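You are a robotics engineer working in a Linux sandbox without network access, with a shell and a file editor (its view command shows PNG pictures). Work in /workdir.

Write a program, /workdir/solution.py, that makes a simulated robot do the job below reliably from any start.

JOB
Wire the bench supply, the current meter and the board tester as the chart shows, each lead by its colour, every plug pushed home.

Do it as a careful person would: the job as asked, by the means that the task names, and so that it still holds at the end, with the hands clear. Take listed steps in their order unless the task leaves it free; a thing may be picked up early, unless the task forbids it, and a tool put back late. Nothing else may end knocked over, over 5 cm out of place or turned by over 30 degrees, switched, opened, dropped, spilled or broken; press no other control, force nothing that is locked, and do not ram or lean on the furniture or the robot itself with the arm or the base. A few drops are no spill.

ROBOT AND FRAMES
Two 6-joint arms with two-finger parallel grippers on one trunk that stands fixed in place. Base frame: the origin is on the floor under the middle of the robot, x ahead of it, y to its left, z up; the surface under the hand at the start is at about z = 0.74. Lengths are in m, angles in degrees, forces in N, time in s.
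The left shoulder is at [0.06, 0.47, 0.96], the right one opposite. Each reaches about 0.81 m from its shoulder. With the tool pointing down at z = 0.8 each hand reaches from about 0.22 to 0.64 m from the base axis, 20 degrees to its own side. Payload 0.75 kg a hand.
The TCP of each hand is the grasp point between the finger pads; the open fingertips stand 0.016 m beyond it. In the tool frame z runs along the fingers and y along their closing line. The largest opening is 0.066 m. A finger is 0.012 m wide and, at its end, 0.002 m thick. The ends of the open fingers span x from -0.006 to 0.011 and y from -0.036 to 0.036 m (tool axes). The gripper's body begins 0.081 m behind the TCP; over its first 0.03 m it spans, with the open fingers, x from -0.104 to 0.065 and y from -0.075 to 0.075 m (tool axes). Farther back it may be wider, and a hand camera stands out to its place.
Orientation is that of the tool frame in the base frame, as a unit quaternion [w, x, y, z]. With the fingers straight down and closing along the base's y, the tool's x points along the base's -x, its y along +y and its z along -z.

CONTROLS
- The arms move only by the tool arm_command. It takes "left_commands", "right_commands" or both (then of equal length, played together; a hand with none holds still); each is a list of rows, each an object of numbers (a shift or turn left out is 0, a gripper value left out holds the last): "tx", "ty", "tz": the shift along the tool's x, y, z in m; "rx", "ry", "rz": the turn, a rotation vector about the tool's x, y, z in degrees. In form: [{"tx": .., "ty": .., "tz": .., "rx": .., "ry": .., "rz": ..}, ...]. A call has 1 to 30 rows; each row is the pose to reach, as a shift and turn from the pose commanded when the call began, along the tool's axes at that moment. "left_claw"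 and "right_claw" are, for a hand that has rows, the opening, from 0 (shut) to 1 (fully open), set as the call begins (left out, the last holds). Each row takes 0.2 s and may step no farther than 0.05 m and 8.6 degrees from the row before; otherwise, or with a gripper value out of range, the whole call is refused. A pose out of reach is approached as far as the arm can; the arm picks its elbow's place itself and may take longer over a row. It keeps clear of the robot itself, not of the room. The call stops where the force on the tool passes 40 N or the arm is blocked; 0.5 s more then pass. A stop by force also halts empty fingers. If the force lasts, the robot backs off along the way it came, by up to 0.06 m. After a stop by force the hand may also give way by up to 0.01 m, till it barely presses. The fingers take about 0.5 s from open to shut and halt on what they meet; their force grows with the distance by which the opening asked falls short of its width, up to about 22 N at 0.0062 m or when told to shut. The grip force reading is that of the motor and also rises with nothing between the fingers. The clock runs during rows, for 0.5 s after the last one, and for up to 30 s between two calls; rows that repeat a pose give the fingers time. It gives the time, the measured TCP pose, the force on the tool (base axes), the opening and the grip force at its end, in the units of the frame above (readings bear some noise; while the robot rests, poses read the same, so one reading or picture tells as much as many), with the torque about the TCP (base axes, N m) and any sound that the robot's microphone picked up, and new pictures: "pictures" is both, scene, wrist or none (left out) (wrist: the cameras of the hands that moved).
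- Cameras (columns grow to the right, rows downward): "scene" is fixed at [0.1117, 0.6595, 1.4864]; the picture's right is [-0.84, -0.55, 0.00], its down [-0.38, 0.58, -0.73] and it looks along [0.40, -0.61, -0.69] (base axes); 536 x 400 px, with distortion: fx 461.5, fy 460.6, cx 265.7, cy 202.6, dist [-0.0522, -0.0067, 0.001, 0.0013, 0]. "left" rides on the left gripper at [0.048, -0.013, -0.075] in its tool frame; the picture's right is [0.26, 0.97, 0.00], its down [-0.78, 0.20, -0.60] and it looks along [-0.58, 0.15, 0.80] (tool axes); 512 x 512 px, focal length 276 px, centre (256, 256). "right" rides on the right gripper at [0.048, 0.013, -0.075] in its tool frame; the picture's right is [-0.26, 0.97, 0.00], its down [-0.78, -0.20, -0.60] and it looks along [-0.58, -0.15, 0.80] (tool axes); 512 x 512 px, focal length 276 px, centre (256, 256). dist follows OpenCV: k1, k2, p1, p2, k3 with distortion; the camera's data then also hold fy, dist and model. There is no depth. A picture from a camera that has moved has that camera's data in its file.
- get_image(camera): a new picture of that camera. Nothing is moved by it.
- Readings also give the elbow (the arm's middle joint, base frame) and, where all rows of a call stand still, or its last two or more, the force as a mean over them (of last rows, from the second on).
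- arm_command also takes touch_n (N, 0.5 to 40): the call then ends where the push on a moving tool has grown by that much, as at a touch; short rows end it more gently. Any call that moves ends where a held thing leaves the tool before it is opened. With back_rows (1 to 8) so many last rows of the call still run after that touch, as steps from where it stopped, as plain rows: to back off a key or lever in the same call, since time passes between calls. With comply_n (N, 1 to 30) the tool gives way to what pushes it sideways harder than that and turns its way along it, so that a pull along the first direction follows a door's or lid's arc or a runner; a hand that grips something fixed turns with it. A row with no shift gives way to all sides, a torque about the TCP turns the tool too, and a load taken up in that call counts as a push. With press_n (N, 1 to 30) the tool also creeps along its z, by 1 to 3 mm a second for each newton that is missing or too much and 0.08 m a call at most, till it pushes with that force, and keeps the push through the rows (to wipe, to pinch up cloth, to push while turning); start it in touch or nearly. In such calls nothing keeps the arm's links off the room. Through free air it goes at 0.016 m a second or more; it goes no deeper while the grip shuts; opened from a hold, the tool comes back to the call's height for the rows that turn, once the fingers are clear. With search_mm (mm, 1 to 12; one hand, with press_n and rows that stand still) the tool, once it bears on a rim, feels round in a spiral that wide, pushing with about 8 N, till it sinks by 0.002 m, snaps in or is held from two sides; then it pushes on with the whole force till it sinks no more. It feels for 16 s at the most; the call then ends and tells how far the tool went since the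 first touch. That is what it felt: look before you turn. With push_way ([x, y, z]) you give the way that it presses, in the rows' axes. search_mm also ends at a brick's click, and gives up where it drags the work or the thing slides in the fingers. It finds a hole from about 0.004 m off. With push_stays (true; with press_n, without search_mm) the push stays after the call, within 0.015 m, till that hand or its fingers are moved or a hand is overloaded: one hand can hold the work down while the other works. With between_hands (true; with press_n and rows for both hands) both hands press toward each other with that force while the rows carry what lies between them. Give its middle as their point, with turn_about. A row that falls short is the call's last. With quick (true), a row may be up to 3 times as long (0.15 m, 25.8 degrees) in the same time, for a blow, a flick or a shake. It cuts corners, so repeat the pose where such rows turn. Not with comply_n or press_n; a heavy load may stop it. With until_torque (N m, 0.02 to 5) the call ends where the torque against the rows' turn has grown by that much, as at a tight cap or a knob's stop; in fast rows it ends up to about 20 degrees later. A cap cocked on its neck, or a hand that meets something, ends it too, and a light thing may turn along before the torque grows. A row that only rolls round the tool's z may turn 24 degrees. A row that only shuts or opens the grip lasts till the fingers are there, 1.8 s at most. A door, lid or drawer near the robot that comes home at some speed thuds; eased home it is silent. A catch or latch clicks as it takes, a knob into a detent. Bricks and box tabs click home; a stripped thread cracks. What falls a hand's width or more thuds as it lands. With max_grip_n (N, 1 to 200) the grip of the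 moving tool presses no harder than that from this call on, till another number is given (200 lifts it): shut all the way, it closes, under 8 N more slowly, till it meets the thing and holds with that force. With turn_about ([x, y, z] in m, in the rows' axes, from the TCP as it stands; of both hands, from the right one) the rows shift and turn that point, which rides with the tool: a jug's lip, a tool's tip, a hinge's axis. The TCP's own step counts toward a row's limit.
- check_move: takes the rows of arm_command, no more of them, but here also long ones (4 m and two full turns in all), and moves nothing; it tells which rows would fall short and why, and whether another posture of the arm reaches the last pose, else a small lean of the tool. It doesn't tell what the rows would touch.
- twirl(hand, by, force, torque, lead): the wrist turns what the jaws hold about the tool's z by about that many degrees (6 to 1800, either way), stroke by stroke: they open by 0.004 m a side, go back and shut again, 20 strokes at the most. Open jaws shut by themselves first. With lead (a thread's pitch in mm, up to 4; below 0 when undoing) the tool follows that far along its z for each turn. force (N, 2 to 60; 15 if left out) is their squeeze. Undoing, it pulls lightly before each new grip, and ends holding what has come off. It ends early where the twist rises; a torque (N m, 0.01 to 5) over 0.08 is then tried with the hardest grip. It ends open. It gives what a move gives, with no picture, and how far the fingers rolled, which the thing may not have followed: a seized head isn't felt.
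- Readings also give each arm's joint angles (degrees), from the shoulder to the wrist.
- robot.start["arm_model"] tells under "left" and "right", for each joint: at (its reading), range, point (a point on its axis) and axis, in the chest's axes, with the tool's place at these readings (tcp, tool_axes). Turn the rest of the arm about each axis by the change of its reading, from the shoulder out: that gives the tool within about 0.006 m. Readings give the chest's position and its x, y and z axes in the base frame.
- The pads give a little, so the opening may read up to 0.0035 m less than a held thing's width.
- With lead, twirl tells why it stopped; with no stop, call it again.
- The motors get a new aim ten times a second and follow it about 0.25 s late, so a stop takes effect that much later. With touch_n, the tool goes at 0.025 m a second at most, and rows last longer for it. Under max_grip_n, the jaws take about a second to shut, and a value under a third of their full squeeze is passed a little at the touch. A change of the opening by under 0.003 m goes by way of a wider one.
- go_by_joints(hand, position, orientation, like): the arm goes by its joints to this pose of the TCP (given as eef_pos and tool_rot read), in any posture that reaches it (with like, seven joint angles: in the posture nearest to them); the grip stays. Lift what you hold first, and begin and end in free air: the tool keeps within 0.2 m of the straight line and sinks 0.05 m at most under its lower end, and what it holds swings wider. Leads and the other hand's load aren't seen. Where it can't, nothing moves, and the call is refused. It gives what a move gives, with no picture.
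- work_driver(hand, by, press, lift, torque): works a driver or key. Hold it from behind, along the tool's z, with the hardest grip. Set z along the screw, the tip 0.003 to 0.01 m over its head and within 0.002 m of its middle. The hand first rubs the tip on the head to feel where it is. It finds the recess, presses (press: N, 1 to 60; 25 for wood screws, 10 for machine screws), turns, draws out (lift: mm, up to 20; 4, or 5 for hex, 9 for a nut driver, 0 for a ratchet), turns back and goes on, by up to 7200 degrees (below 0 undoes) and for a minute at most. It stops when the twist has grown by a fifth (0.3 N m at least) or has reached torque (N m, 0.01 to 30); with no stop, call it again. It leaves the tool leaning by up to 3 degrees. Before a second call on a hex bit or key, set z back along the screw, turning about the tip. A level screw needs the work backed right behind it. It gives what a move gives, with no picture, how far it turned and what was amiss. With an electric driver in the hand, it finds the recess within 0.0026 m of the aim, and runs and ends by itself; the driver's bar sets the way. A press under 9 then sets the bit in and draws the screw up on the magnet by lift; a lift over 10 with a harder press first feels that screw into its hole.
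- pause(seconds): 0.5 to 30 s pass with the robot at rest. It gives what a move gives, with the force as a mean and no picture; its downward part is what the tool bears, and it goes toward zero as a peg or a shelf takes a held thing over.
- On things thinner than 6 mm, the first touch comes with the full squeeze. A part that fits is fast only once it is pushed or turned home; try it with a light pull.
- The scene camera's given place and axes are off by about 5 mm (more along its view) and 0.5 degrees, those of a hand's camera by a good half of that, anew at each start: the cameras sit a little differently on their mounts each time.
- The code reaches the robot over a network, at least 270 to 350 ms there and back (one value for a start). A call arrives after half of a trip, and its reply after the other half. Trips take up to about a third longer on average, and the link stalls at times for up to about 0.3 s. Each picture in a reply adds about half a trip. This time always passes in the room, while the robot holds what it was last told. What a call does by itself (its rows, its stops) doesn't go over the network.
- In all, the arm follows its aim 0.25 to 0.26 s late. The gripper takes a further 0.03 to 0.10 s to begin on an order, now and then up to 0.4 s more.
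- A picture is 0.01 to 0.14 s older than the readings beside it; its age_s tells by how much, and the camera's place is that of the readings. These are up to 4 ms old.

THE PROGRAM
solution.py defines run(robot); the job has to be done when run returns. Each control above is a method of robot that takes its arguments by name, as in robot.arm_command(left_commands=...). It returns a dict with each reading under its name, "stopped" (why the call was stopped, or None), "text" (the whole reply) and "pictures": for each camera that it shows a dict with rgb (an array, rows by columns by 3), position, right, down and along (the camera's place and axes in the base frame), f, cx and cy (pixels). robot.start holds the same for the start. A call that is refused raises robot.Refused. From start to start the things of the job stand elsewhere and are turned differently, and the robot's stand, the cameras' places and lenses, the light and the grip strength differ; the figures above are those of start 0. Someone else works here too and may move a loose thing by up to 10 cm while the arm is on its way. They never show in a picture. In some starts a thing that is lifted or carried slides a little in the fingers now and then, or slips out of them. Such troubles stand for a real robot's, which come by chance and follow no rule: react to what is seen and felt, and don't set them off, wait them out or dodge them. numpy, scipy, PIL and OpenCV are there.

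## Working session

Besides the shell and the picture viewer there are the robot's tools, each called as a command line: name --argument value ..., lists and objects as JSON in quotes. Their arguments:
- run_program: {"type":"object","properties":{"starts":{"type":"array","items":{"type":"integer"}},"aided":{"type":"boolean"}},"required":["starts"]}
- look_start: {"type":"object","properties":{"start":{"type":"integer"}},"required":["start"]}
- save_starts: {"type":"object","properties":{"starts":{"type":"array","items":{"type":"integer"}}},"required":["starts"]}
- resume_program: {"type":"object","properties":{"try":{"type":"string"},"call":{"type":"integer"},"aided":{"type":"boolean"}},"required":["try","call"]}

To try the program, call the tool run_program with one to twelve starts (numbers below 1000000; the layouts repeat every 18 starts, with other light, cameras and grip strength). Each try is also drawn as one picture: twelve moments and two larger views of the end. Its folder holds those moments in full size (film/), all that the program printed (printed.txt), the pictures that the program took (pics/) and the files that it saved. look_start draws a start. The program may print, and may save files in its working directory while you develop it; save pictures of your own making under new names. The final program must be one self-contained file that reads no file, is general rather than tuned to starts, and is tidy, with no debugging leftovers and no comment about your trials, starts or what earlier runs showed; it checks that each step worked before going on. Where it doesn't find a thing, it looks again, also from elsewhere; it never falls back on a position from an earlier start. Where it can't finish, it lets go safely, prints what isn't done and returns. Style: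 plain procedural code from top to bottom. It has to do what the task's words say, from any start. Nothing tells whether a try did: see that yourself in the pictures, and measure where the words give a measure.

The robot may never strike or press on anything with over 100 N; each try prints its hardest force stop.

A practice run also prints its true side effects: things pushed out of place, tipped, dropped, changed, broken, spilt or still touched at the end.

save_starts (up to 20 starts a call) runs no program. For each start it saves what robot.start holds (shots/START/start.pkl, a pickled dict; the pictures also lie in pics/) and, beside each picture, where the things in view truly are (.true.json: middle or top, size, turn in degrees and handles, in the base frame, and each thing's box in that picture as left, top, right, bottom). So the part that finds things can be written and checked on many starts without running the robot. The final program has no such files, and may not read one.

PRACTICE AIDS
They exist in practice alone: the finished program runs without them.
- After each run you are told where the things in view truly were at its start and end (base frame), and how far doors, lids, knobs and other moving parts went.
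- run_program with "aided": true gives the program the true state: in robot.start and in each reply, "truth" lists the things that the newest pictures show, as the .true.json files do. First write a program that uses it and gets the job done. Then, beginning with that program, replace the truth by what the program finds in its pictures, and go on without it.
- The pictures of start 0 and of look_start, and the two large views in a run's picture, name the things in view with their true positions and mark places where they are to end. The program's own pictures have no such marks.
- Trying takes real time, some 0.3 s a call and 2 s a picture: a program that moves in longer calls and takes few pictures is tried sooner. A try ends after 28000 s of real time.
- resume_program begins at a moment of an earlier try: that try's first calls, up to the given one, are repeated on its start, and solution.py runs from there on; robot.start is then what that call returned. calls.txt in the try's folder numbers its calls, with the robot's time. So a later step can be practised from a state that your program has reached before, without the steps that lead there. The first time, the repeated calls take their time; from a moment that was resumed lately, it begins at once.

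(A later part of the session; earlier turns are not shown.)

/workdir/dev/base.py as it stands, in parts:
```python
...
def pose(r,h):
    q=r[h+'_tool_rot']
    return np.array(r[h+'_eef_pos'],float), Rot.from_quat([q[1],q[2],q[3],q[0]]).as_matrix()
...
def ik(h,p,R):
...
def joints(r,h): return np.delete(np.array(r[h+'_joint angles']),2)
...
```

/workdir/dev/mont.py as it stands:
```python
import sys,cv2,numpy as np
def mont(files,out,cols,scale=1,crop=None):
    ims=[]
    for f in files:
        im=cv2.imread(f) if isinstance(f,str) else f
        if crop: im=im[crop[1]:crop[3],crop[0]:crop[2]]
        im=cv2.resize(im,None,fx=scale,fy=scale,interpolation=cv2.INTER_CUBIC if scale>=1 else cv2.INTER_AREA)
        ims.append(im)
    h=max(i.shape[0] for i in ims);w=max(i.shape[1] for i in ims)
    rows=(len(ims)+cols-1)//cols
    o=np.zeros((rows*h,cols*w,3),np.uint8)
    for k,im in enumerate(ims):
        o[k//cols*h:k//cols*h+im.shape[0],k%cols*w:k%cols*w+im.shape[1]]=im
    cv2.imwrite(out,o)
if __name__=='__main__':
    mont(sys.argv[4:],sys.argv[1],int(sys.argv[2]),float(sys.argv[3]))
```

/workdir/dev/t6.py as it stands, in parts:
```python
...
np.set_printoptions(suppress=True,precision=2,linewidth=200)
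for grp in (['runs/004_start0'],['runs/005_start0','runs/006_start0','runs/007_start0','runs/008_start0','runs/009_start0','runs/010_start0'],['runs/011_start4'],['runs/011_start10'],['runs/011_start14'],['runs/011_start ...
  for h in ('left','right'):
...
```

```bash
cd /workdir; cat > dev/zoom.py <<'E'
import cv2,numpy as np
def zoom(im,box,s,gamma=1.0,grid=20,rot=False):
    x0,y0,x1,y1=box
    o=cv2.resize(im[y0:y1,x0:x1],None,fx=s,fy=s,interpolation=cv2.INTER_CUBIC)
    o=(255*(o/255.)**gamma).astype(np.uint8)
    if grid:
        for x in range(-(-x0//grid)*grid,x1,grid):
            X=int((x-x0+.5)*s);cv2.line(o,(X,0),(X,8),(255,0,255),1);cv2.putText(o,str(x),(X-12,20),0,0.35,(255,0,255),1)
            for y in range(-(-y0//grid)*grid,y1,grid): cv2.circle(o,(X,int((y-y0+.5)*s)),1,(0,255,0),-1)
        for y in range(-(-y0//grid)*grid,y1,grid):
            Y=int((y-y0+.5)*s);cv2.putText(o,str(y),(2,Y+4),0,0.35,(255,0,255),1)
    return o
E
python3 - <<'E'
import sys; sys.path.insert(0,'dev')
from zoom import *; from mont import mont
mont([zoom(cv2.imread(f'runs/011_start4/pics/{n}_left.png'),(0,130,512,512),1.85,0.55) for n in ('009','010','012','013')],'v/a.png',2)
E
```

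```text
(no output)
```

View /workdir/v/a.png

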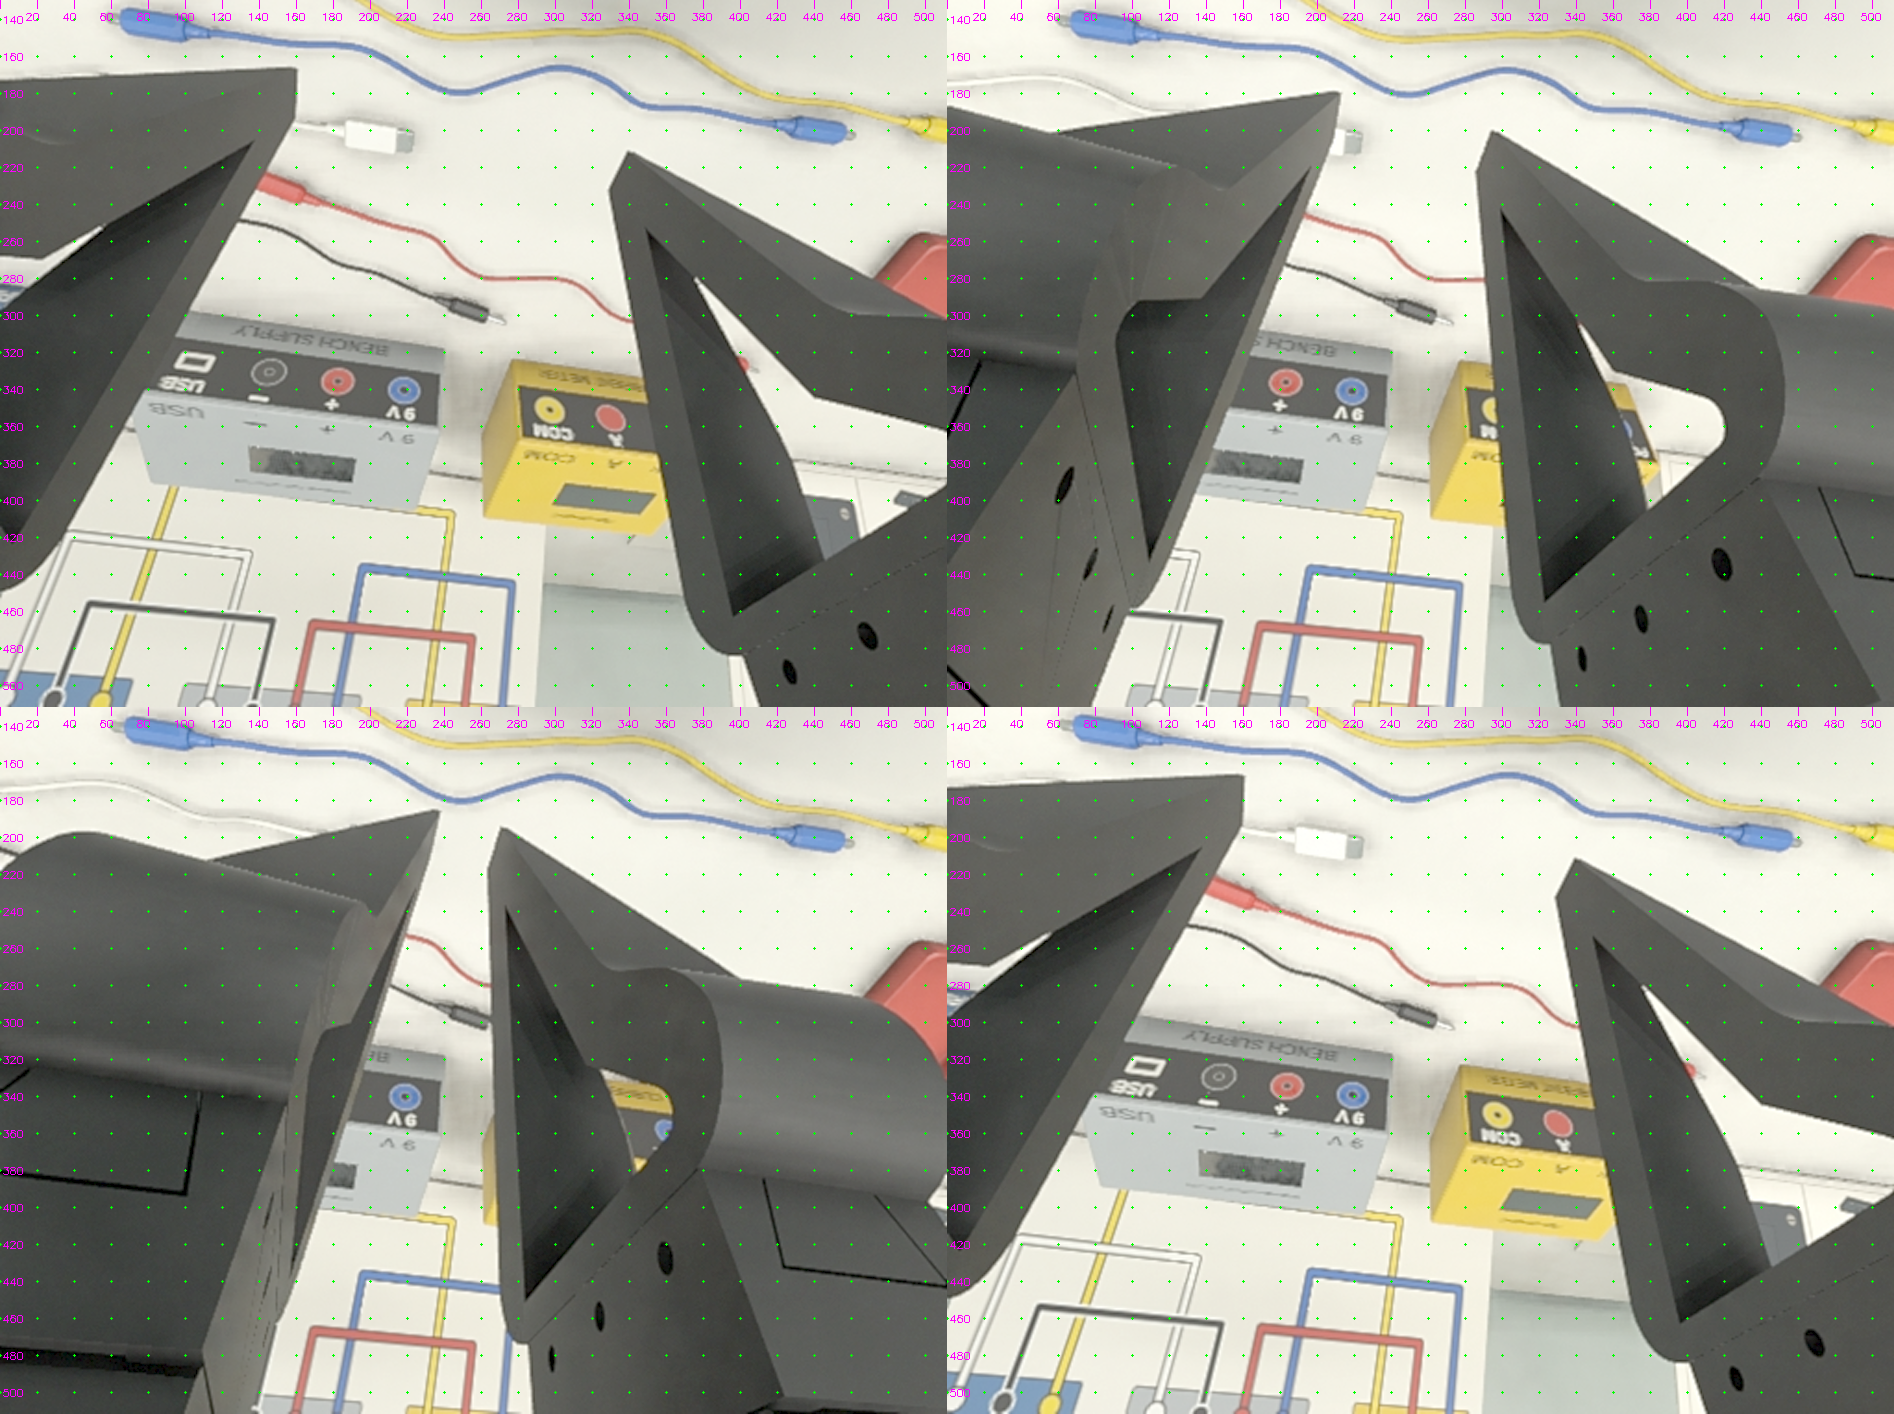

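```bash
cd /workdir; python3 - <<'E'
import sys; sys.path.insert(0,'dev')
from base import *
np.set_printoptions(suppress=True,precision=2,linewidth=220,floatmode='fixed')
L=pickle.load(open('runs/011_start4/log.pkl','rb'))
r=L[4]
print({k:v for k,v in r.items() if k not in('pictures','text','cmd','truth')})
for r in L:
  for h,p in r['pictures'].items():
    if h=='scene': continue
    t,R=pose(r,h)
    Rc=np.c_[p['right'],p['down'],p['along']]
    print(h,r['tag'],R.T@(p['position']-t)*1000,Rot.from_matrix(R.T@Rc).as_rotvec(degrees=True),p.get('age_s'),r[h+'_finger_gap'],ik(h,t,R)-joints(r,h))
print({k:v for k,v in p.items() if k!='rgb'})
E
```

```text
{'stopped': None, 'time_s': 10.4, 'left_eef_pos': [0.3799, 0.2493, 0.8579], 'left_tool_rot': [0.249, 0.165, 0.953, -0.044], 'left_ft_force': [6.6, -6.0, -3.2], 'left_wrist_torque': [0.15, 0.13, 0.18], 'left_finger_gap': 0.0661, 'left_gripper_force': 0.0, 'left_joint angles': [39.5, 6.1, 0.0, 131.1, -32.8, 17.7, 49.0], 'left_elbow': [0.1279, 0.4095, 1.2533], 'right_eef_pos': [0.2984, -0.3988, 0.9988], 'right_tool_rot': [-0.004, -0.001, 1.0, 0.006], 'right_ft_force': [3.4, 1.5, 0.9], 'right_wrist_torque': [-0.09, 0.03, -0.01], 'right_finger_gap': 0.0661, 'right_gripper_force': 0.0, 'right_joint angles': [16.0, -19.3, 0.0, 121.7, 0.8, 78.0, 15.7], 'right_elbow': [0.018, -0.4836, 1.2636], "left joints allow a turn about the tool's z of": [220.0, -120.0], 'chest position': [-0.0, -0.0, 0.96], 'chest axes': [[1.0, 0.0, 0.0], [0.0, 1.0, 0.0], [0.0, 0.0, 1.0]], 'tag': 'view'}
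right start [ 49.45  12.75 -74.69] [-25.69 -33.19 100.81] 0.039 0.0661 [ 0.01 -0.18  0.10 -0.18 -0.10  0.05]
left start [ 47.90 -12.89 -74.78] [-31.29 -23.90  72.30] 0.046 0.0661 [ 0.04 -0.03  0.04 -0.00 -0.02  0.01]
left view [ 47.68 -12.79 -74.60] [-31.34 -23.93  72.46] 0.036 0.0661 [-0.05 -0.10  0.13  0.07  0.01  0.07]
left view [ 48.03 -12.68 -74.77] [-31.28 -23.86  72.36] 0.051 0.0661 [ 0.01 -0.06  0.07  0.00  0.01  0.03]
left view [ 47.93 -12.77 -74.58] [-31.28 -23.90  72.41] 0.052 0.0661 [-0.05 -0.13  0.04  0.08 -0.01 -0.07]
left view [ 47.86 -13.02 -74.76] [-31.21 -23.95  72.40] 0.042 0.0661 [-0.02 -0.06  0.03 -0.03  0.11  0.06]
left view [ 47.96 -12.87 -74.86] [-31.29 -23.95  72.40] 0.024 0.0661 [-0.05 -0.10  0.05 -0.05 -0.00  0.04]
left view [ 48.03 -12.61 -74.89] [-31.14 -23.93  72.38] 0.049 0.0661 [ 0.05 -0.10 -0.02 -0.14  0.11  0.19]
left gap [ 48.03 -12.65 -74.87] [-31.21 -23.94  72.36] 0.027 0.0298 [ 0.02 -0.06 -0.02 -0.07  0.11  0.16]
left gap [ 47.78 -12.65 -75.07] [-31.16 -23.89  72.36] 0.049 0.0121 [ 0.08 -0.12  0.04 -0.17  0.04  0.16]
left gap [ 47.45 -12.41 -75.03] [-31.22 -23.89  72.44] 0.051 0.0659 [ 0.01 -0.07  0.08 -0.09  0.01  0.21]
right view [ 49.34  12.37 -74.86] [-25.81 -33.25 100.74] 0.04 0.0661 [ 0.06 -0.10  0.05 -0.09  0.01  0.12]
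right view [ 49.55  12.69 -75.08] [-25.89 -33.23 100.77] 0.035 0.0661 [ 0.07 -0.03  0.09 -0.03  0.06  0.10]
right view [ 49.32  12.74 -74.97] [-25.87 -33.26 100.81] 0.05 0.0661 [ 0.08 -0.07  0.05 -0.15  0.06  0.25]
right view [ 49.02  12.26 -75.03] [-25.77 -33.26 100.87] 0.03 0.0661 [ 0.01 -0.06  0.03 -0.04  0.01  0.03]
right view [ 49.45  12.71 -75.33] [-25.76 -33.16 100.76] 0.022 0.0661 [ 0.07 -0.14  0.19 -0.19 -0.02  0.23]
right view [ 49.10  12.76 -74.50] [-25.77 -33.21 100.71] 0.047 0.0661 [ 0.02 -0.16  0.10 -0.12  0.05  0.16]
right gap [ 49.50  12.51 -74.37] [-25.78 -33.31 100.77] 0.039 0.0299 [-0.00 -0.07  0.04 -0.05  0.02  0.01]
right gap [ 49.50  12.75 -74.44] [-25.69 -33.27 100.69] 0.02 0.0122 [ 0.01 -0.19  0.19 -0.08 -0.06  0.10]
right gap [ 49.60  12.65 -74.44] [-25.78 -33.25 100.71] 0.035 0.0663 [ 0.01 -0.19  0.08 -0.08  0.04  0.10]
{'position': array([ 0.25, -0.14,  1.00]), 'right': array([ 0.25,  0.97, -0.01]), 'down': array([ 0.78, -0.20,  0.59]), 'along': array([ 0.57, -0.16, -0.81]), 'f': 276.3, 'cx': 256.0, 'cy': 256.0, 'age_s': 0.035}
```

```bash
mkdir -p /workdir/parts; cd /workdir; cat > dev/fingerfit.py <<'E'
import sys; sys.path.insert(0,'dev')
from base import *
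from scipy.optimize import least_squares
np.set_printoptions(suppress=True,precision=2,linewidth=220)
RC=np.array([[0.2567,-0.7759,-0.5763],[0.9665,0.2064,0.1526],[0.0006,-0.5961,0.8029]])
# name: list of (gap, side, u, v)
pts={'rear':[(65.9,-1,160.5,167),(65.9,1,340,211.5),(29.8,-1,212,179.5),(29.8,1,294.5,200.5),(12.1,-1,237,185.5),(12.1,1,271.5,195)],
'front':[(65.9,-1,160,194),(65.9,1,330,233),(29.8,-1,207.5,205),(29.8,1,286,222),(12.1,-1,231,211),(12.1,1,264,216)],
'winTip':[(65.9,-1,137,205),(65.9,1,349,252),(29.8,-1,196,218),(29.8,1,299,243),(12.1,1,273,237)],
'winFront':[(65.9,1,396,462),(29.8,-1,109,433),(29.8,1,323,455),(12.1,1,284,451),(12.1,-1,158,438)],
'knee':[(65.9,1,400,483),(29.8,-1,101,457),(29.8,1,326,477),(12.1,1,284,473),(12.1,-1,149,463)],
'barEnd':[(29.8,-1,70,333),(29.8,1,440,388),(12.1,-1,155,345),(12.1,1,378,379)],
'barFoot':[(29.8,-1,125,221),(29.8,1,410,281),(12.1,-1,197,236),(12.1,1,360,271)],
'notch':[(65.9,1,445,293),(29.8,-1,147,231),(29.8,1,372,278),(12.1,1,325,269)],
'hole':[(29.8,-1,64,391),(29.8,1,419,434),(12.1,1,360,427)],
'hole2':[(65.9,1,469,473),(29.8,-1,78,434),(29.8,1,375,464),(12.1,1,324,459)],
'hole3':[(65.9,1,427,493),(29.8,-1,87,464),(29.8,1,343,486),(12.1,1,298,482)]}
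def res(x):
    o=[]
    for i,(k,v) in enumerate(pts.items()):
        a=x[1+3*i:4+3*i]
        for g,s,u,w in v:
            P=np.array([a[0],s*(g/2+a[1]),a[2]])-[48,-13+x[0],-75]
            y=P@RC;o+=list(y[:2]/y[2]*276.3+255.5-[u,w])
    return np.array(o)
s=least_squares(res,np.r_[0,np.zeros(3*len(pts))],loss='soft_l1')
print(s.x[0]);print(dict(zip(pts,s.x[1:].reshape(-1,3).round(1).tolist())));print(s.fun)
E
python3 dev/fingerfit.py
```

```text
3.0703986845202285
{'rear': [8.8, 0.4, 18.8], 'front': [-1.0, 0.3, 18.6], 'winTip': [2.3, 2.2, 1.4], 'winFront': [-15.7, 6.9, -52.9], 'knee': [-17.4, 7.3, -56.3], 'barEnd': [19.4, 8.0, -56.1], 'barFoot': [25.7, 6.6, -42.2], 'notch': [17.8, 7.2, -32.3], 'hole': [12.4, 8.1, -59.0], 'hole2': [0.8, 7.8, -59.1], 'hole3': [-10.8, 7.6, -59.3]}
[-0.58 -0.39 -0.38  0.16  0.27  0.24  0.03 -0.15 -0.13  0.4   0.02 -0.41 -1.54 -1.14 -1.07  0.13  0.56 -0.42 -0.14  0.96  0.41 -0.9  -0.07  1.78 -0.33  0.09 -0.33  1.2   0.13  0.58 -0.05 -1.09  0.46 -0.87  1.05  0.63
  0.38 -0.16 -0.63 -0.1  -0.84 -0.16 -1.21 -0.25  0.62  0.94 -1.03 -0.28 -2.08 -0.   -0.43  0.34  0.26 -1.81  0.66 -0.93 -0.65  0.69 -0.13 -0.    1.46  0.49  5.89  0.11  0.39  0.96 -0.87 -0.69 -0.1  -0.03  0.06  1.15
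  0.38 -0.76 -2.93 -0.16  4.03  0.24  0.24 -0.26 -0.44  0.26  0.75  0.16  0.01  0.49  0.05 -0.13 -0.22 -0.06  0.22 -0.18  0.17  0.18 -0.12 -0.15 -0.28 -0.1  -0.07  0.04]
```

```bash
cd /workdir; cat > parts/10_head.py <<'E'
"""Wires the current meter, the bench supply and the board tester with their five leads.

The hand cameras first find the three instrument fronts, which also serve to calibrate both arms.
Each plug is then looked for, gripped, measured in the fingers, pushed into its socket and checked.
Lengths are in metres and angles in degrees unless a name or a comment says otherwise.
"""
from types import SimpleNamespace

import cv2
import numpy as np
from scipy.optimize import least_squares
from scipy.spatial.transform import Rotation

MM = 0.001
HANDS = ("left", "right")
SIDE = {"left": 1, "right": -1}
UP = np.array([0.0, 0.0, 1.0])
GREY = np.ones(3) / np.sqrt(3)

# The instruments: case colour, width of the dark panel, and each socket's lead colour and place
# (to the left of the panel's middle). The chart joins the two sockets of each colour.
BOXES = {
    "meter": ((215, 170, 30), 133.3 * MM, {"blue": 45 * MM, "red": 0.0, "yellow": -45 * MM}),
    "supply": ((130, 135, 135), 183.1 * MM, {"blue": 68 * MM, "red": 24 * MM, "black": -20 * MM, "white": -66 * MM}),
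    "tester": ((35, 80, 130), 134.5 * MM, {"yellow": 45 * MM, "black": 0.0, "white": -45 * MM}),
}
PAINT = {"blue": (60, 110, 200), "red": (205, 60, 55), "yellow": (230, 200, 50), "black": (50, 50, 52),
         "white": (205, 205, 200)}
SOCKET_HEIGHT = 44 * MM
PANEL_TOP, PANEL_BOTTOM, CASE_BOTTOM = 23.7 * MM, -17.3 * MM, -41 * MM
RING_RADIUS = 10.4 * MM
PLATE_HALF = (10.25 * MM, 6.5 * MM)

# One finger as convex parts in the tool frame; y is measured outward from its pad.
FINGER = [np.array(part) * MM for part in (
    [(7.6, 0.2, 16), (-2.2, 0.2, 16), (-16.6, 6.4, -50), (7.6, 2, 16), (17, 28, -35), (-2.2, 2, 16), (-14, 28, -45),
     (16.6, 7, -35)],
    [(x, y, z) for x, z in ((17, -35), (22, -40), (25, -46), (24.5, -53), (19, -60), (-17, -50), (-19, -59))
     for y in (6.8, 40)],
    [(x, y, z) for x in (-17, 19) for y in (7.5, 40) for z in (-59, -78)])]
E
cat > parts/20_kin.py <<'E'


# ---------------------------------------------------------------- poses and arm geometry

def turn(vector):
    """The rotation matrix of a rotation vector in degrees."""
    return cv2.Rodrigues(np.radians(np.asarray(vector, float)))[0]


def turn_between(a, b):
    """The rotation vector, along the axes of a, that turns a into b."""
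    return Rotation.from_matrix(a.T @ b).as_rotvec(degrees=True)


def about_z(angle):
    c, s = np.cos(np.radians(angle)), np.sin(np.radians(angle))
    return np.array([[c, -s, 0], [s, c, 0], [0, 0, 1]])


def about_y(angle):
    c, s = np.cos(np.radians(angle)), np.sin(np.radians(angle))
    return np.array([[c, 0, s], [0, 1, 0], [-s, 0, c]])


def compose(a, b):
    """Poses are pairs of position and axes; this gives pose b, known in the frame of a, in the outer frame."""
    return a[0] + a[1] @ b[0], a[1] @ b[1]


def invert(a):
    return -a[1].T @ a[0], a[1].T


def place(pose, points):
    return points @ pose[1].T + pose[0]


def shifted(pose, shift):
    """The pose moved along its own axes."""
    return pose[0] + pose[1] @ shift, pose[1]


def heading(axes):
    return np.degrees(np.arctan2(axes[1, 0], axes[0, 0]))


def tool_axes(yaw, pitch, roll=0):
    """Fingers down, leaning forward by pitch, rolled about the forward line, which points along yaw."""
    return about_z(yaw) @ turn([roll, 0, 0]) @ about_y(-pitch) @ np.diag([-1.0, 1.0, -1.0])


def arm_chain(hand, joints):
    """A point on each joint's axis, the axes, and the tool pose."""
    sign = -SIDE[hand]
    waist = about_z(sign * joints[0])
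    upper = waist @ about_y(joints[1])
    fore = upper @ about_y(joints[2])
    rolled = fore @ about_z(sign * joints[3])
    tool = rolled @ about_y(joints[4]) @ about_z(sign * joints[5])
    shoulder = np.array([0.06, 0.47 * SIDE[hand], 0.96])
    elbow = shoulder + upper @ [0.06, 0, 0.3]
    wrist = elbow + 0.3 * fore[:, 2]
    tcp = wrist + 0.2 * tool[:, 2]
    axes = [sign * UP, waist[:, 1], waist[:, 1], sign * fore[:, 2], rolled[:, 1], sign * tool[:, 2]]
    return np.array([shoulder, shoulder, elbow, wrist, wrist, tcp]), np.array(axes), (tcp, tool)


def forward(hand, joints):
    return arm_chain(hand, joints)[2]


def inverse(hand, pose):
    """The joint angles for a tool pose; beyond reach, those of the stretched arm."""
    sign = -SIDE[hand]
    wrist = pose[0] - 0.2 * pose[1][:, 2] - [0.06, 0.47 * SIDE[hand], 0.96]
    upper, offset = np.hypot(0.06, 0.3), np.arctan2(0.06, 0.3)
    bend = np.arccos(np.clip((wrist @ wrist - upper ** 2 - 0.09) / (0.6 * upper), -1, 1))
    lean = np.arctan2(np.hypot(*wrist[:2]), wrist[2]) - np.arctan2(0.3 * np.sin(bend), upper + 0.3 * np.cos(bend))
    waist = np.arctan2(wrist[1], wrist[0])
    m = (about_z(np.degrees(waist)) @ about_y(np.degrees(lean + bend))).T @ pose[1]
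    return np.degrees([sign * waist, lean - offset, bend + offset, sign * np.arctan2(m[1, 2], m[0, 2]),
                       np.arccos(np.clip(m[2, 2], -1, 1)), sign * np.arctan2(m[2, 1], -m[2, 0])])


def read_pose(reply, hand):
    w, x, y, z = reply[hand + "_tool_rot"]
    return np.array(reply[hand + "_eef_pos"], float), Rotation.from_quat([x, y, z, w]).as_matrix()
E
cat > parts/30_edges.py <<'E'


# ---------------------------------------------------------------- pictures and edges

def project(view, points):
    """Pixels of points that are given in the camera's frame."""
    return points[..., :2] / np.maximum(points[..., 2:], 0.002) * view.focal + view.centre


def sample(image, pixels):
    grid = np.asarray(pixels, np.float32).reshape(len(pixels), -1, 2)
    values = cv2.remap(image, grid, None, cv2.INTER_LINEAR, borderValue=0)
    return values.reshape(pixels.shape[:-1] + image.shape[2:])


def fill_hull(mask, pixels, value):
    hull = cv2.convexHull(np.round(np.clip(pixels, -4000, 4000) * 8).astype(np.int32))
    cv2.fillConvexPoly(mask, hull, value, shift=3)


def finger_parts(gap, parts=FINGER):
    return [(part + [0, gap / 2, 0]) * [1, side, 1] for side in (-1, 1) for part in parts]


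def clear_of_fingers(view, mount):
    """For each pixel, how many pixels it lies from the fingers and the picture's border."""
    mask = np.zeros(view.image.shape[:2], np.uint8)
    mask[1:-1, 1:-1] = 1
    for part in finger_parts(view.gap):
        fill_hull(mask, project(view, place(invert(mount), part)), 0)
    return cv2.distanceTransform(mask, cv2.DIST_L2, 3)


def segment(a, b, spacing, contrast):
    """Outline points from a to b: rows of point, direction and the colour step from left to right."""
    a, b = np.asarray(a, float), np.asarray(b, float)
    length = np.linalg.norm(b - a)
    count = max(1, int(round(length / spacing)))
    points = a + np.outer((np.arange(count) + 0.5) / count, b - a)
    return np.c_[points, np.tile(np.r_[(b - a) / length, contrast], (count, 1))]


def find_edges(view, local, outline, reach):
    """Looks across each outline point for its edge; local is the outline's pose in the camera's frame."""
    points = place(local, outline[:, :3])
    pixels = project(view, points)
    along = project(view, points + 1e-4 * outline[:, 3:6] @ local[1].T) - pixels
    along /= np.maximum(np.linalg.norm(along, axis=1, keepdims=True), 1e-9)
    across = along[:, ::-1] * [-1, 1]
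    steps = np.arange(-reach - 1, reach + 1.1, 0.5)
    line = pixels[:, None] + steps[:, None] * across[:, None]
    profile = sum(sample(view.image, line + k * along[:, None]) for k in (-1, 0, 1)) / 3
    slope = profile[:, 2:] - profile[:, :-2]
    strength = np.where(outline[:, 6:].any(axis=1)[:, None], np.einsum("nsc,nc->ns", slope, outline[:, 6:]),
                        np.linalg.norm(slope, axis=2))
    before, peak, after = strength[:, :-2], strength[:, 1:-1], strength[:, 2:]
    rating = np.where((peak >= before) & (peak > after), peak, 0) / (1 + (steps[2:-2] / reach) ** 2 * 2)
    best = np.arange(len(outline)), rating.argmax(axis=1)
    before, peak, after = before[best], peak[best], after[best]
    offset = steps[2:-2][best[1]] + 0.25 * (before - after) / np.minimum(before - 2 * peak + after, -1e-6)
    found = pixels + np.clip(offset, -reach, reach)[:, None] * across
    visible = (points[:, 2] > 0.02) & (np.minimum(sample(view.clear, pixels), sample(view.clear, found)) > 2.5)
    weight = np.where(rating[best] > 0, np.clip((peak - 3) / 12, 0, 1), 0)
    return SimpleNamespace(points=outline[visible, :3], pixels=found[visible], across=across[visible],
                           weight=weight[visible])


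def edge_errors(view, local, edges):
    return np.sum((project(view, place(local, edges.points)) - edges.pixels) * edges.across, axis=1)


def fit_pose(views, cameras, pose, outline_of, spread, reaches, prior=None):
    """Moves a pose till its outline lies on the edges of the pictures.

    spread tells how far it may stray from the prior pose: three shifts in mm and three turns, along
    the prior's axes. Gives the pose, each picture's edges, and the share of the outline that fits.
    """
    prior = prior or pose
    spread = np.asarray(spread, float)
    to_cameras = [invert(camera) for camera in cameras]

    def moved(x):
        return compose(prior, (x[:3] * MM, turn(x[3:])))

    def errors(x):
        trial = moved(x)
        return np.concatenate([edge_errors(v, compose(c, trial), e) for v, c, e in zip(views, to_cameras, edges)])

    x = np.r_[prior[1].T @ (pose[0] - prior[0]) / MM, turn_between(prior[1], pose[1])]
    for reach in reaches:
        local = [compose(c, moved(x)) for c in to_cameras]
        edges = [find_edges(v, p, outline_of(v, p), reach) for v, p in zip(views, local)]
        weight = np.concatenate([e.weight for e in edges])
        if len(weight) < 8:
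            return moved(x), edges, 0.0
        slopes = np.array([errors(x + 0.01 * step) - errors(x) for step in np.eye(6)]).T / 0.01
        for scale in (reach / 2, reach / 3, reach / 5):
            error = errors(x)
            trust = weight / (1 + (error / max(scale, 0.5)) ** 2) ** 2
            x = x - np.linalg.solve(slopes.T @ (slopes * trust[:, None]) + np.diag(spread ** -2),
                                    slopes.T @ (trust * error) + x / spread ** 2)
    return moved(x), edges, float(np.mean(weight * (np.abs(errors(x)) < 1)))
E
cat > dev/lib.py <<'E'
import glob,os,pickle,sys
def source(upto=99):
    return ''.join(open(f).read() for f in sorted(glob.glob('/workdir/parts/*.py')) if int(os.path.basename(f)[:2])<=upto)
exec(compile(source(),'/tmp/sol_all.py','exec'),globals())
open('/tmp/sol_all.py','w').write(source())
np.set_printoptions(suppress=True,precision=2,linewidth=220,floatmode='fixed')
from mont import mont
from zoom import zoom
def dots(im,pix,box,s,col=(0,255,0),r=1):
    for u,v in pix:
        if np.isfinite(u) and abs(u)<5000 and abs(v)<5000: cv2.circle(im,(int(((u-box[0]+.5)*s-.5)*8),int(((v-box[1]+.5)*s-.5)*8)),r*8,col,-1,cv2.LINE_AA,3)
def bgr(view): return view.image.clip(0,255).astype(np.uint8)[...,::-1].copy()
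E
cat > dev/fingerfit2.py <<'E'
import sys; sys.path.insert(0,'dev')
from lib import *
import pickle
def mkview(r,h):
    p=r['pictures'][h]
    v=SimpleNamespace(image=p['rgb'].astype(np.float32),focal=p['f'],centre=np.array([p['cx'],p['cy']])-.5,gap=r[h+'_finger_gap'],hand=h)
    v.clear=np.pad(np.full((508,508),9,np.float32),2)
    v.mount=compose(invert(read_pose(r,h)),(np.array(p['position']),np.c_[p['right'],p['down'],p['along']]))
    return v
G=[]
for f in ('004_start0','011_start4','011_start10','011_start14','011_start17'):
    L=pickle.load(open(f'runs/{f}/log.pkl','rb'))
    for h in HANDS:
        V=[mkview(r,h) for r in L if h in r['pictures']]
        m=(np.mean([v.mount[0] for v in V],0),Rotation.from_matrix([v.mount[1] for v in V]).mean().as_matrix())
        G.append([f,h,V[1:12] if len(V)<12 else V[1::3],m,m])
B=FINGER[0].copy()
def lines(B,gap):
    out=[]
    for side in (-1,1):
        P=(B+[0,gap/2,0])*[1,side,1]
        for a,b,t0,t1 in ((0,1,.2,.8),(1,2,.04,.85),(4,3,.45,.95)):
            out.append(segment(P[a]+t0*(P[b]-P[a]),P[a]+t1*(P[b]-P[a]),1.5*MM if a<4 else 1.5*MM,GREY*side*SGN))
    return np.vstack(out)
SGN=1
def frac(B0,gap):
    out=[]
    for side in (-1,1):
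        P=(B0+[0,gap/2,0])*[1,side,1]
        for a,b,t0,t1 in ((0,1,.2,.8),(1,2,.04,.85),(4,3,.45,.95)):
            n=len(segment(P[a]+t0*(P[b]-P[a]),P[a]+t1*(P[b]-P[a]),1.5*MM,GREY))
            out+=[(side,a,b,t0+(t1-t0)*(k+.5)/n) for k in range(n)]
    return np.array(out)
# initial outer point from the picture
B[4]=np.array([17,28,-35])*MM
for it in range(4):
    OBS=[]
    for g in G:
        f,h,V,m0,m=g
        tool,E,q=fit_pose(V,[(np.zeros(3),np.eye(3))]*len(V),invert(m),lambda v,p:lines(B,v.gap),[5,5,5,.3,.3,.3],(24,16,10,6,3,2) if it==0 else (6,3,2),prior=invert(m0))
        g[4]=invert(tool)
        print(f,h,(g[4][0]-m0[0])/MM,g[4][0]/MM,turn_between(m0[1],g[4][1]),round(q,2))
        for v in V:
            v.clear[:]=9
            o=lines(B,v.gap);pix=project(v,place(tool,o[:,:3]));ok=(pix>4).all(1)&(pix<507).all(1)
            e=find_edges(v,tool,o[ok],4);fr=frac(B,v.gap)[ok]
            if len(e.points)==len(fr): OBS.append((G.index(g) if 0 else [id(k) for k in G].index(id(g)),v,e,fr))
    idx=[(0,1),(1,0),(1,1),(1,2),(2,0),(2,1),(3,1),(3,0),(4,0),(4,1)]
    def un(x):
        b=B.copy()
        for (i,j),d in zip(idx,x): b[i,j]+=d*MM
        return b,[compose(g[3],(y[:3]*MM,turn(y[3:]))) for g,y in zip(G,x[len(idx):].reshape(-1,6))]
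    def res(x):
        b,M=un(x);o=[]
        for k,v,e,fr in OBS:
            a=b[fr[:,1].astype(int)];c=b[fr[:,2].astype(int)]
            e.points=(a+(c-a)*fr[:,3:]+[0,v.gap/2,0])*np.c_[np.ones(len(fr)),fr[:,0],np.ones(len(fr))]
            o.append(edge_errors(v,invert(M[k]),e)*e.weight)
        return np.r_[np.concatenate(o),x[:len(idx)]/5,(x[len(idx):].reshape(-1,6)/[3,3,3,.2,.2,.2]).ravel()]
    x0=np.r_[np.zeros(len(idx)),np.ravel([np.r_[g[3][1].T@(g[4][0]-g[3][0])/MM,turn_between(g[3][1],g[4][1])] for g in G])]
    s=least_squares(res,x0,loss='cauchy',f_scale=0.5,max_nfev=12)
    B,M=un(s.x)
    for g,m in zip(G,M): g[4]=m
    print(B/MM,np.median(abs(s.fun)))
ims=[]
for k,i in ((2,5),(2,6),(2,7),(5,5),(5,6),(5,7)):
    v=G[k][2][i];box=(0,130,512,512);im=zoom(bgr(v),box,1.25,.6,0)
    dots(im,project(v,place(invert(G[k][4]),lines(B,v.gap)[:,:3])),box,1.25)
    FINGER[0]=B
    for part in finger_parts(v.gap):
        hull=cv2.convexHull((((project(v,place(invert(G[k][4]),part))-box[:2])*1.25)).astype(np.int32));cv2.polylines(im,[hull],True,(0,0,255))
    ims.append(im)
mont(ims,'v/a.png',3)
E
time python3 dev/fingerfit2.py
```

```text
004_start0 left [  4.54  -3.42 -10.74] [ 52.62 -16.43 -85.51] [-1.13  1.61  0.87] 0.59
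004_start0 right [  5.70  -1.02 -11.51] [ 54.52  12.52 -86.28] [-1.24 -1.89 -0.29] 0.46
011_start4 left [  2.64   1.60 -11.89] [ 50.50 -11.13 -86.71] [-0.47  0.22  0.24] 0.41
011_start4 right [  2.52  -1.23 -10.34] [ 51.91  11.39 -85.11] [-0.58  0.02 -0.06] 0.38
011_start10 left [  0.83  -0.61 -10.16] [ 49.25 -13.59 -84.96] [-0.49 -0.08 -0.04] 0.4
011_start10 right [  4.54   1.74 -10.88] [ 51.89  14.79 -85.30] [-0.66 -0.53 -0.22] 0.42
011_start14 left [ 2.70  0.41 -3.94] [ 50.75 -12.13 -78.75] [-0.53 -0.31 -0.11] 0.36
011_start14 right [ 0.54  2.85 -8.52] [ 49.27  14.65 -83.03] [-0.43 -0.44 -0.31] 0.43
011_start17 left [ 2.73  0.82 -7.95] [ 51.19 -11.95 -82.80] [-0.63  0.29  0.04] 0.39
011_start17 right [  1.50   2.41 -10.71] [ 48.85  15.46 -85.16] [-0.21 -0.10 -0.13] 0.43
[[  7.60   0.64  16.00]
 [  2.40  -0.73  14.71]
 [-19.98   5.85 -50.00]
 [  8.79  -2.11  16.00]
 [ 19.38  20.30 -35.00]
 [ -2.20   2.00  16.00]
 [-14.00  28.00 -45.00]
 [ 16.60   7.00 -35.00]] 0.10903796968992197
004_start0 left [  4.44  -0.52 -10.06] [ 52.52 -13.53 -84.83] [-0.80  0.01 -0.08] 0.79
004_start0 right [  6.28  -4.70 -13.11] [ 55.09   8.84 -87.88] [-0.84 -0.17  0.26] 0.72
011_start4 left [  2.62   2.46 -10.16] [ 50.49 -10.28 -84.98] [-0.65 -0.09 -0.01] 0.83
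011_start4 right [ 2.25 -0.84 -8.83] [ 51.64  11.78 -83.60] [-0.83 -0.34  0.02] 0.86
011_start10 left [ 0.54 -0.25 -8.33] [ 48.96 -13.23 -83.12] [-0.61  0.01 -0.14] 0.82
011_start10 right [  4.59   0.85 -10.12] [ 51.94  13.90 -84.54] [-0.79 -0.28  0.07] 0.78
011_start14 left [ 2.25  0.31 -2.64] [ 50.30 -12.23 -77.45] [-0.68  0.01 -0.18] 0.81
011_start14 right [ 0.53  1.85 -6.65] [ 49.25  13.64 -81.16] [-0.63 -0.03  0.13] 0.8
011_start17 left [ 2.64  1.87 -6.76] [ 51.09 -10.90 -81.60] [-0.74 -0.14 -0.23] 0.8
011_start17 right [ 1.70  1.64 -8.55] [ 49.04  14.68 -83.01] [-0.58  0.16  0.27] 0.8
[[  7.60   0.39  16.00]
 [  2.81  -0.78  22.70]
 [-23.40   6.46 -50.00]
 [  9.64   1.31  16.00]
 [ 20.09  23.53 -35.00]
 [ -2.20   2.00  16.00]
 [-14.00  28.00 -45.00]
 [ 16.60   7.00 -35.00]] 0.11791556383737899
004_start0 left [ 3.16 -0.34 -4.11] [ 51.24 -13.36 -78.88] [-0.14  0.05  0.06] 0.82
004_start0 right [ 4.99 -4.81 -7.06] [ 53.80   8.73 -81.83] [-0.22 -0.25  0.10] 0.75
011_start4 left [ 1.39  2.59 -4.13] [ 49.26 -10.15 -78.95] [-0.05 -0.04  0.10] 0.85
011_start4 right [ 1.05 -0.90 -2.81] [ 50.43  11.72 -77.58] [-0.24 -0.43 -0.10] 0.87
011_start10 left [-0.70 -0.12 -2.31] [ 47.72 -13.10 -77.10] [ 0.02  0.07 -0.02] 0.85
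011_start10 right [ 3.41  0.79 -3.95] [ 50.76  13.84 -78.38] [-0.23 -0.37 -0.06] 0.81
011_start14 left [1.14 0.47 3.51] [ 49.20 -12.08 -71.30] [-0.10  0.04 -0.06] 0.85
011_start14 right [-0.66  1.71 -0.57] [ 48.06  13.50 -75.08] [-0.03 -0.08 -0.00] 0.82
011_start17 left [ 1.35  1.95 -0.79] [ 49.81 -10.83 -75.64] [-0.07 -0.04 -0.10] 0.83
011_start17 right [ 0.53  1.53 -2.44] [ 47.88  14.57 -76.89] [-0.01  0.09  0.14] 0.84
[[  7.60  -0.41  16.00]
 [  2.67  -0.70  24.72]
 [-24.37   6.75 -50.00]
 [ 10.44   2.69  16.00]
 [ 20.69  24.80 -35.00]
 [ -2.20   2.00  16.00]
 [-14.00  28.00 -45.00]
 [ 16.60   7.00 -35.00]] 0.10104409620932414
004_start0 left [ 3.20 -0.33 -1.22] [ 51.28 -13.34 -75.99] [-0.05  0.07  0.09] 0.82
004_start0 right [ 5.01 -4.85 -4.20] [ 53.82   8.69 -78.97] [-0.12 -0.26  0.08] 0.77
011_start4 left [ 1.41  2.61 -1.26] [ 49.27 -10.13 -76.08] [ 0.06 -0.03  0.13] 0.85
011_start4 right [ 1.08 -0.91  0.07] [ 50.46  11.71 -74.70] [-0.14 -0.45 -0.13] 0.87
011_start10 left [-0.68 -0.09  0.54] [ 47.74 -13.07 -74.25] [0.14 0.08 0.00] 0.86
011_start10 right [ 3.42  0.77 -1.08] [ 50.78  13.82 -75.51] [-0.12 -0.38 -0.09] 0.81
011_start14 left [1.18 0.48 6.38] [ 49.23 -12.07 -68.42] [ 0.00  0.06 -0.04] 0.86
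011_start14 right [-0.64  1.69  2.29] [ 48.09  13.48 -72.22] [ 0.09 -0.09 -0.02] 0.82
011_start17 left [1.40 1.99 2.10] [ 49.86 -10.79 -72.75] [ 0.02 -0.04 -0.09] 0.83
011_start17 right [0.55 1.49 0.41] [ 47.90  14.53 -74.04] [0.10 0.09 0.11] 0.84
[[  7.60   1.05  16.00]
 [  3.73  -0.76  25.75]
 [-23.74   6.82 -50.00]
 [ 11.41   2.92  16.00]
 [ 21.62  25.14 -35.00]
 [ -2.20   2.00  16.00]
 [-14.00  28.00 -45.00]
 [ 16.60   7.00 -35.00]] 0.10002299363051936
real	0m16.218s
user	0m23.003s
sys	0m0.580s
```

View /workdir/v/a.png

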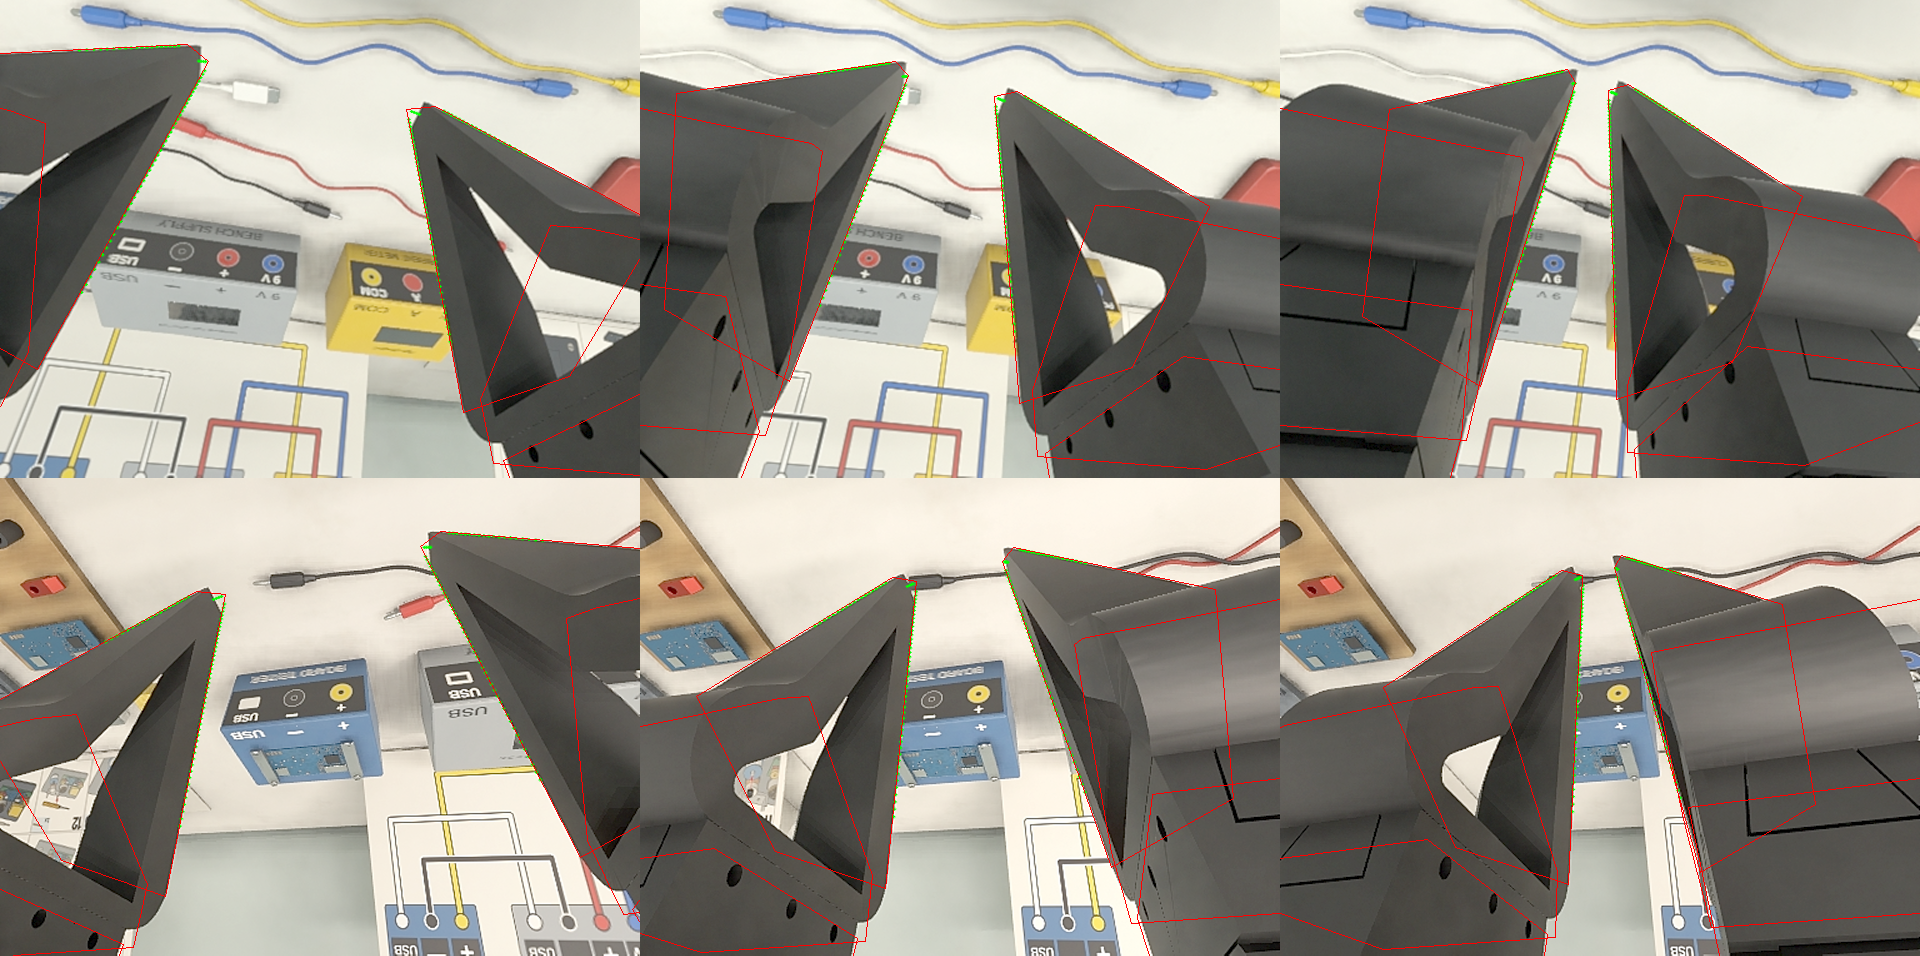

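```bash
cd /workdir; python3 - <<'E'
s=open('dev/fingerfit2.py').read()
s=s.replace("B[4]=np.array([17,28,-35])*MM","""v=G[2][2][5];m=(np.array([48-1.2,-13+3.07,-75-2.7])*MM,G[2][3][1])
def r0(x):
    o=[]
    for g,side,a,b in ((65.9,-1,(155,166.5),(0,174)),(65.9,1,(345,213),(512,301)),(29.8,-1,(208,179.5),(62,201.5)),(29.8,1,(298,202),(435,282)),(12.1,-1,(233,186),(111,212)),(12.1,1,(275,196),(400,276))):
        a=np.array(a,float);n=(np.array(b)-a)[::-1]*[1,-1];n/=np.linalg.norm(n)
        P=np.array([[x[0],side*(g/2+x[1]),16],[x[2],side*(g/2+x[3]),-35]])*MM
        o+=list((project(v,place(invert(m),P))-a)@n)
    return o
s=least_squares(r0,[7.6,2,17,25]);print(s.x,s.fun)
B[3,:2]=s.x[:2]*MM;B[4,:2]=s.x[2:]*MM""")
s=s.replace("idx=[(0,1),(1,0),(1,1),(1,2),(2,0),(2,1),(3,1),(3,0),(4,0),(4,1)]","idx=[(0,1),(1,0),(1,1),(2,0),(2,1),(3,1),(3,0),(4,0),(4,1)]")
open('dev/fingerfit2.py','w').write(s)
E
python3 dev/fingerfit2.py | (head -22; echo ...; tail -18)
```

```text
[ 8.07 -0.30 18.36 22.37] [-0.63 -2.70 -0.55 -1.36  0.12 -1.07  0.29 -1.46  0.11  1.29 -0.21 -0.74]
004_start0 left [  4.46  -3.72 -11.33] [ 52.54 -16.74 -86.10] [-1.15  1.73  0.66] 0.57
004_start0 right [  5.76  -1.07 -12.65] [ 54.57  12.47 -87.42] [-1.21 -1.85 -0.12] 0.43
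011_start4 left [  2.25   1.12 -12.52] [ 50.11 -11.61 -87.34] [-0.30  0.51  0.18] 0.44
011_start4 right [  1.87  -0.91 -11.06] [ 51.25  11.71 -85.83] [-0.25 -0.21  0.02] 0.41
011_start10 left [  0.27  -1.25 -10.69] [ 48.69 -14.23 -85.49] [-0.25  0.31 -0.09] 0.46
011_start10 right [  4.07   2.09 -11.66] [ 51.43  15.14 -86.09] [-0.44 -0.74 -0.01] 0.43
011_start14 left [ 2.13  0.05 -4.86] [ 50.19 -12.49 -79.67] [-0.23 -0.09 -0.24] 0.41
011_start14 right [ 0.19  3.37 -8.94] [ 48.91  15.16 -83.45] [-0.30 -0.69 -0.08] 0.44
011_start17 left [ 2.39  1.51 -9.23] [ 50.85 -11.26 -84.07] [-0.25 -0.02 -0.15] 0.39
011_start17 right [  1.28   2.70 -10.94] [ 48.63  15.75 -85.40] [-0.14 -0.21  0.15] 0.43
[[  7.60   0.74  16.00]
 [  2.85  -1.03  16.00]
 [-19.98   5.83 -50.00]
 [  8.16  -2.39  16.00]
 [ 18.75  20.79 -35.00]
 [ -2.20   2.00  16.00]
 [-14.00  28.00 -45.00]
 [ 16.60   7.00 -35.00]] 0.11015206564604435
004_start0 left [  4.36  -0.52 -10.74] [ 52.44 -13.53 -85.51] [-0.98 -0.03 -0.07] 0.76
004_start0 right [  6.18  -4.66 -13.81] [ 54.99   8.88 -88.58] [-1.01 -0.17  0.25] 0.69
011_start4 left [  2.57   2.46 -10.83] [ 50.44 -10.27 -85.65] [-0.86 -0.13 -0.03] 0.8
...
```

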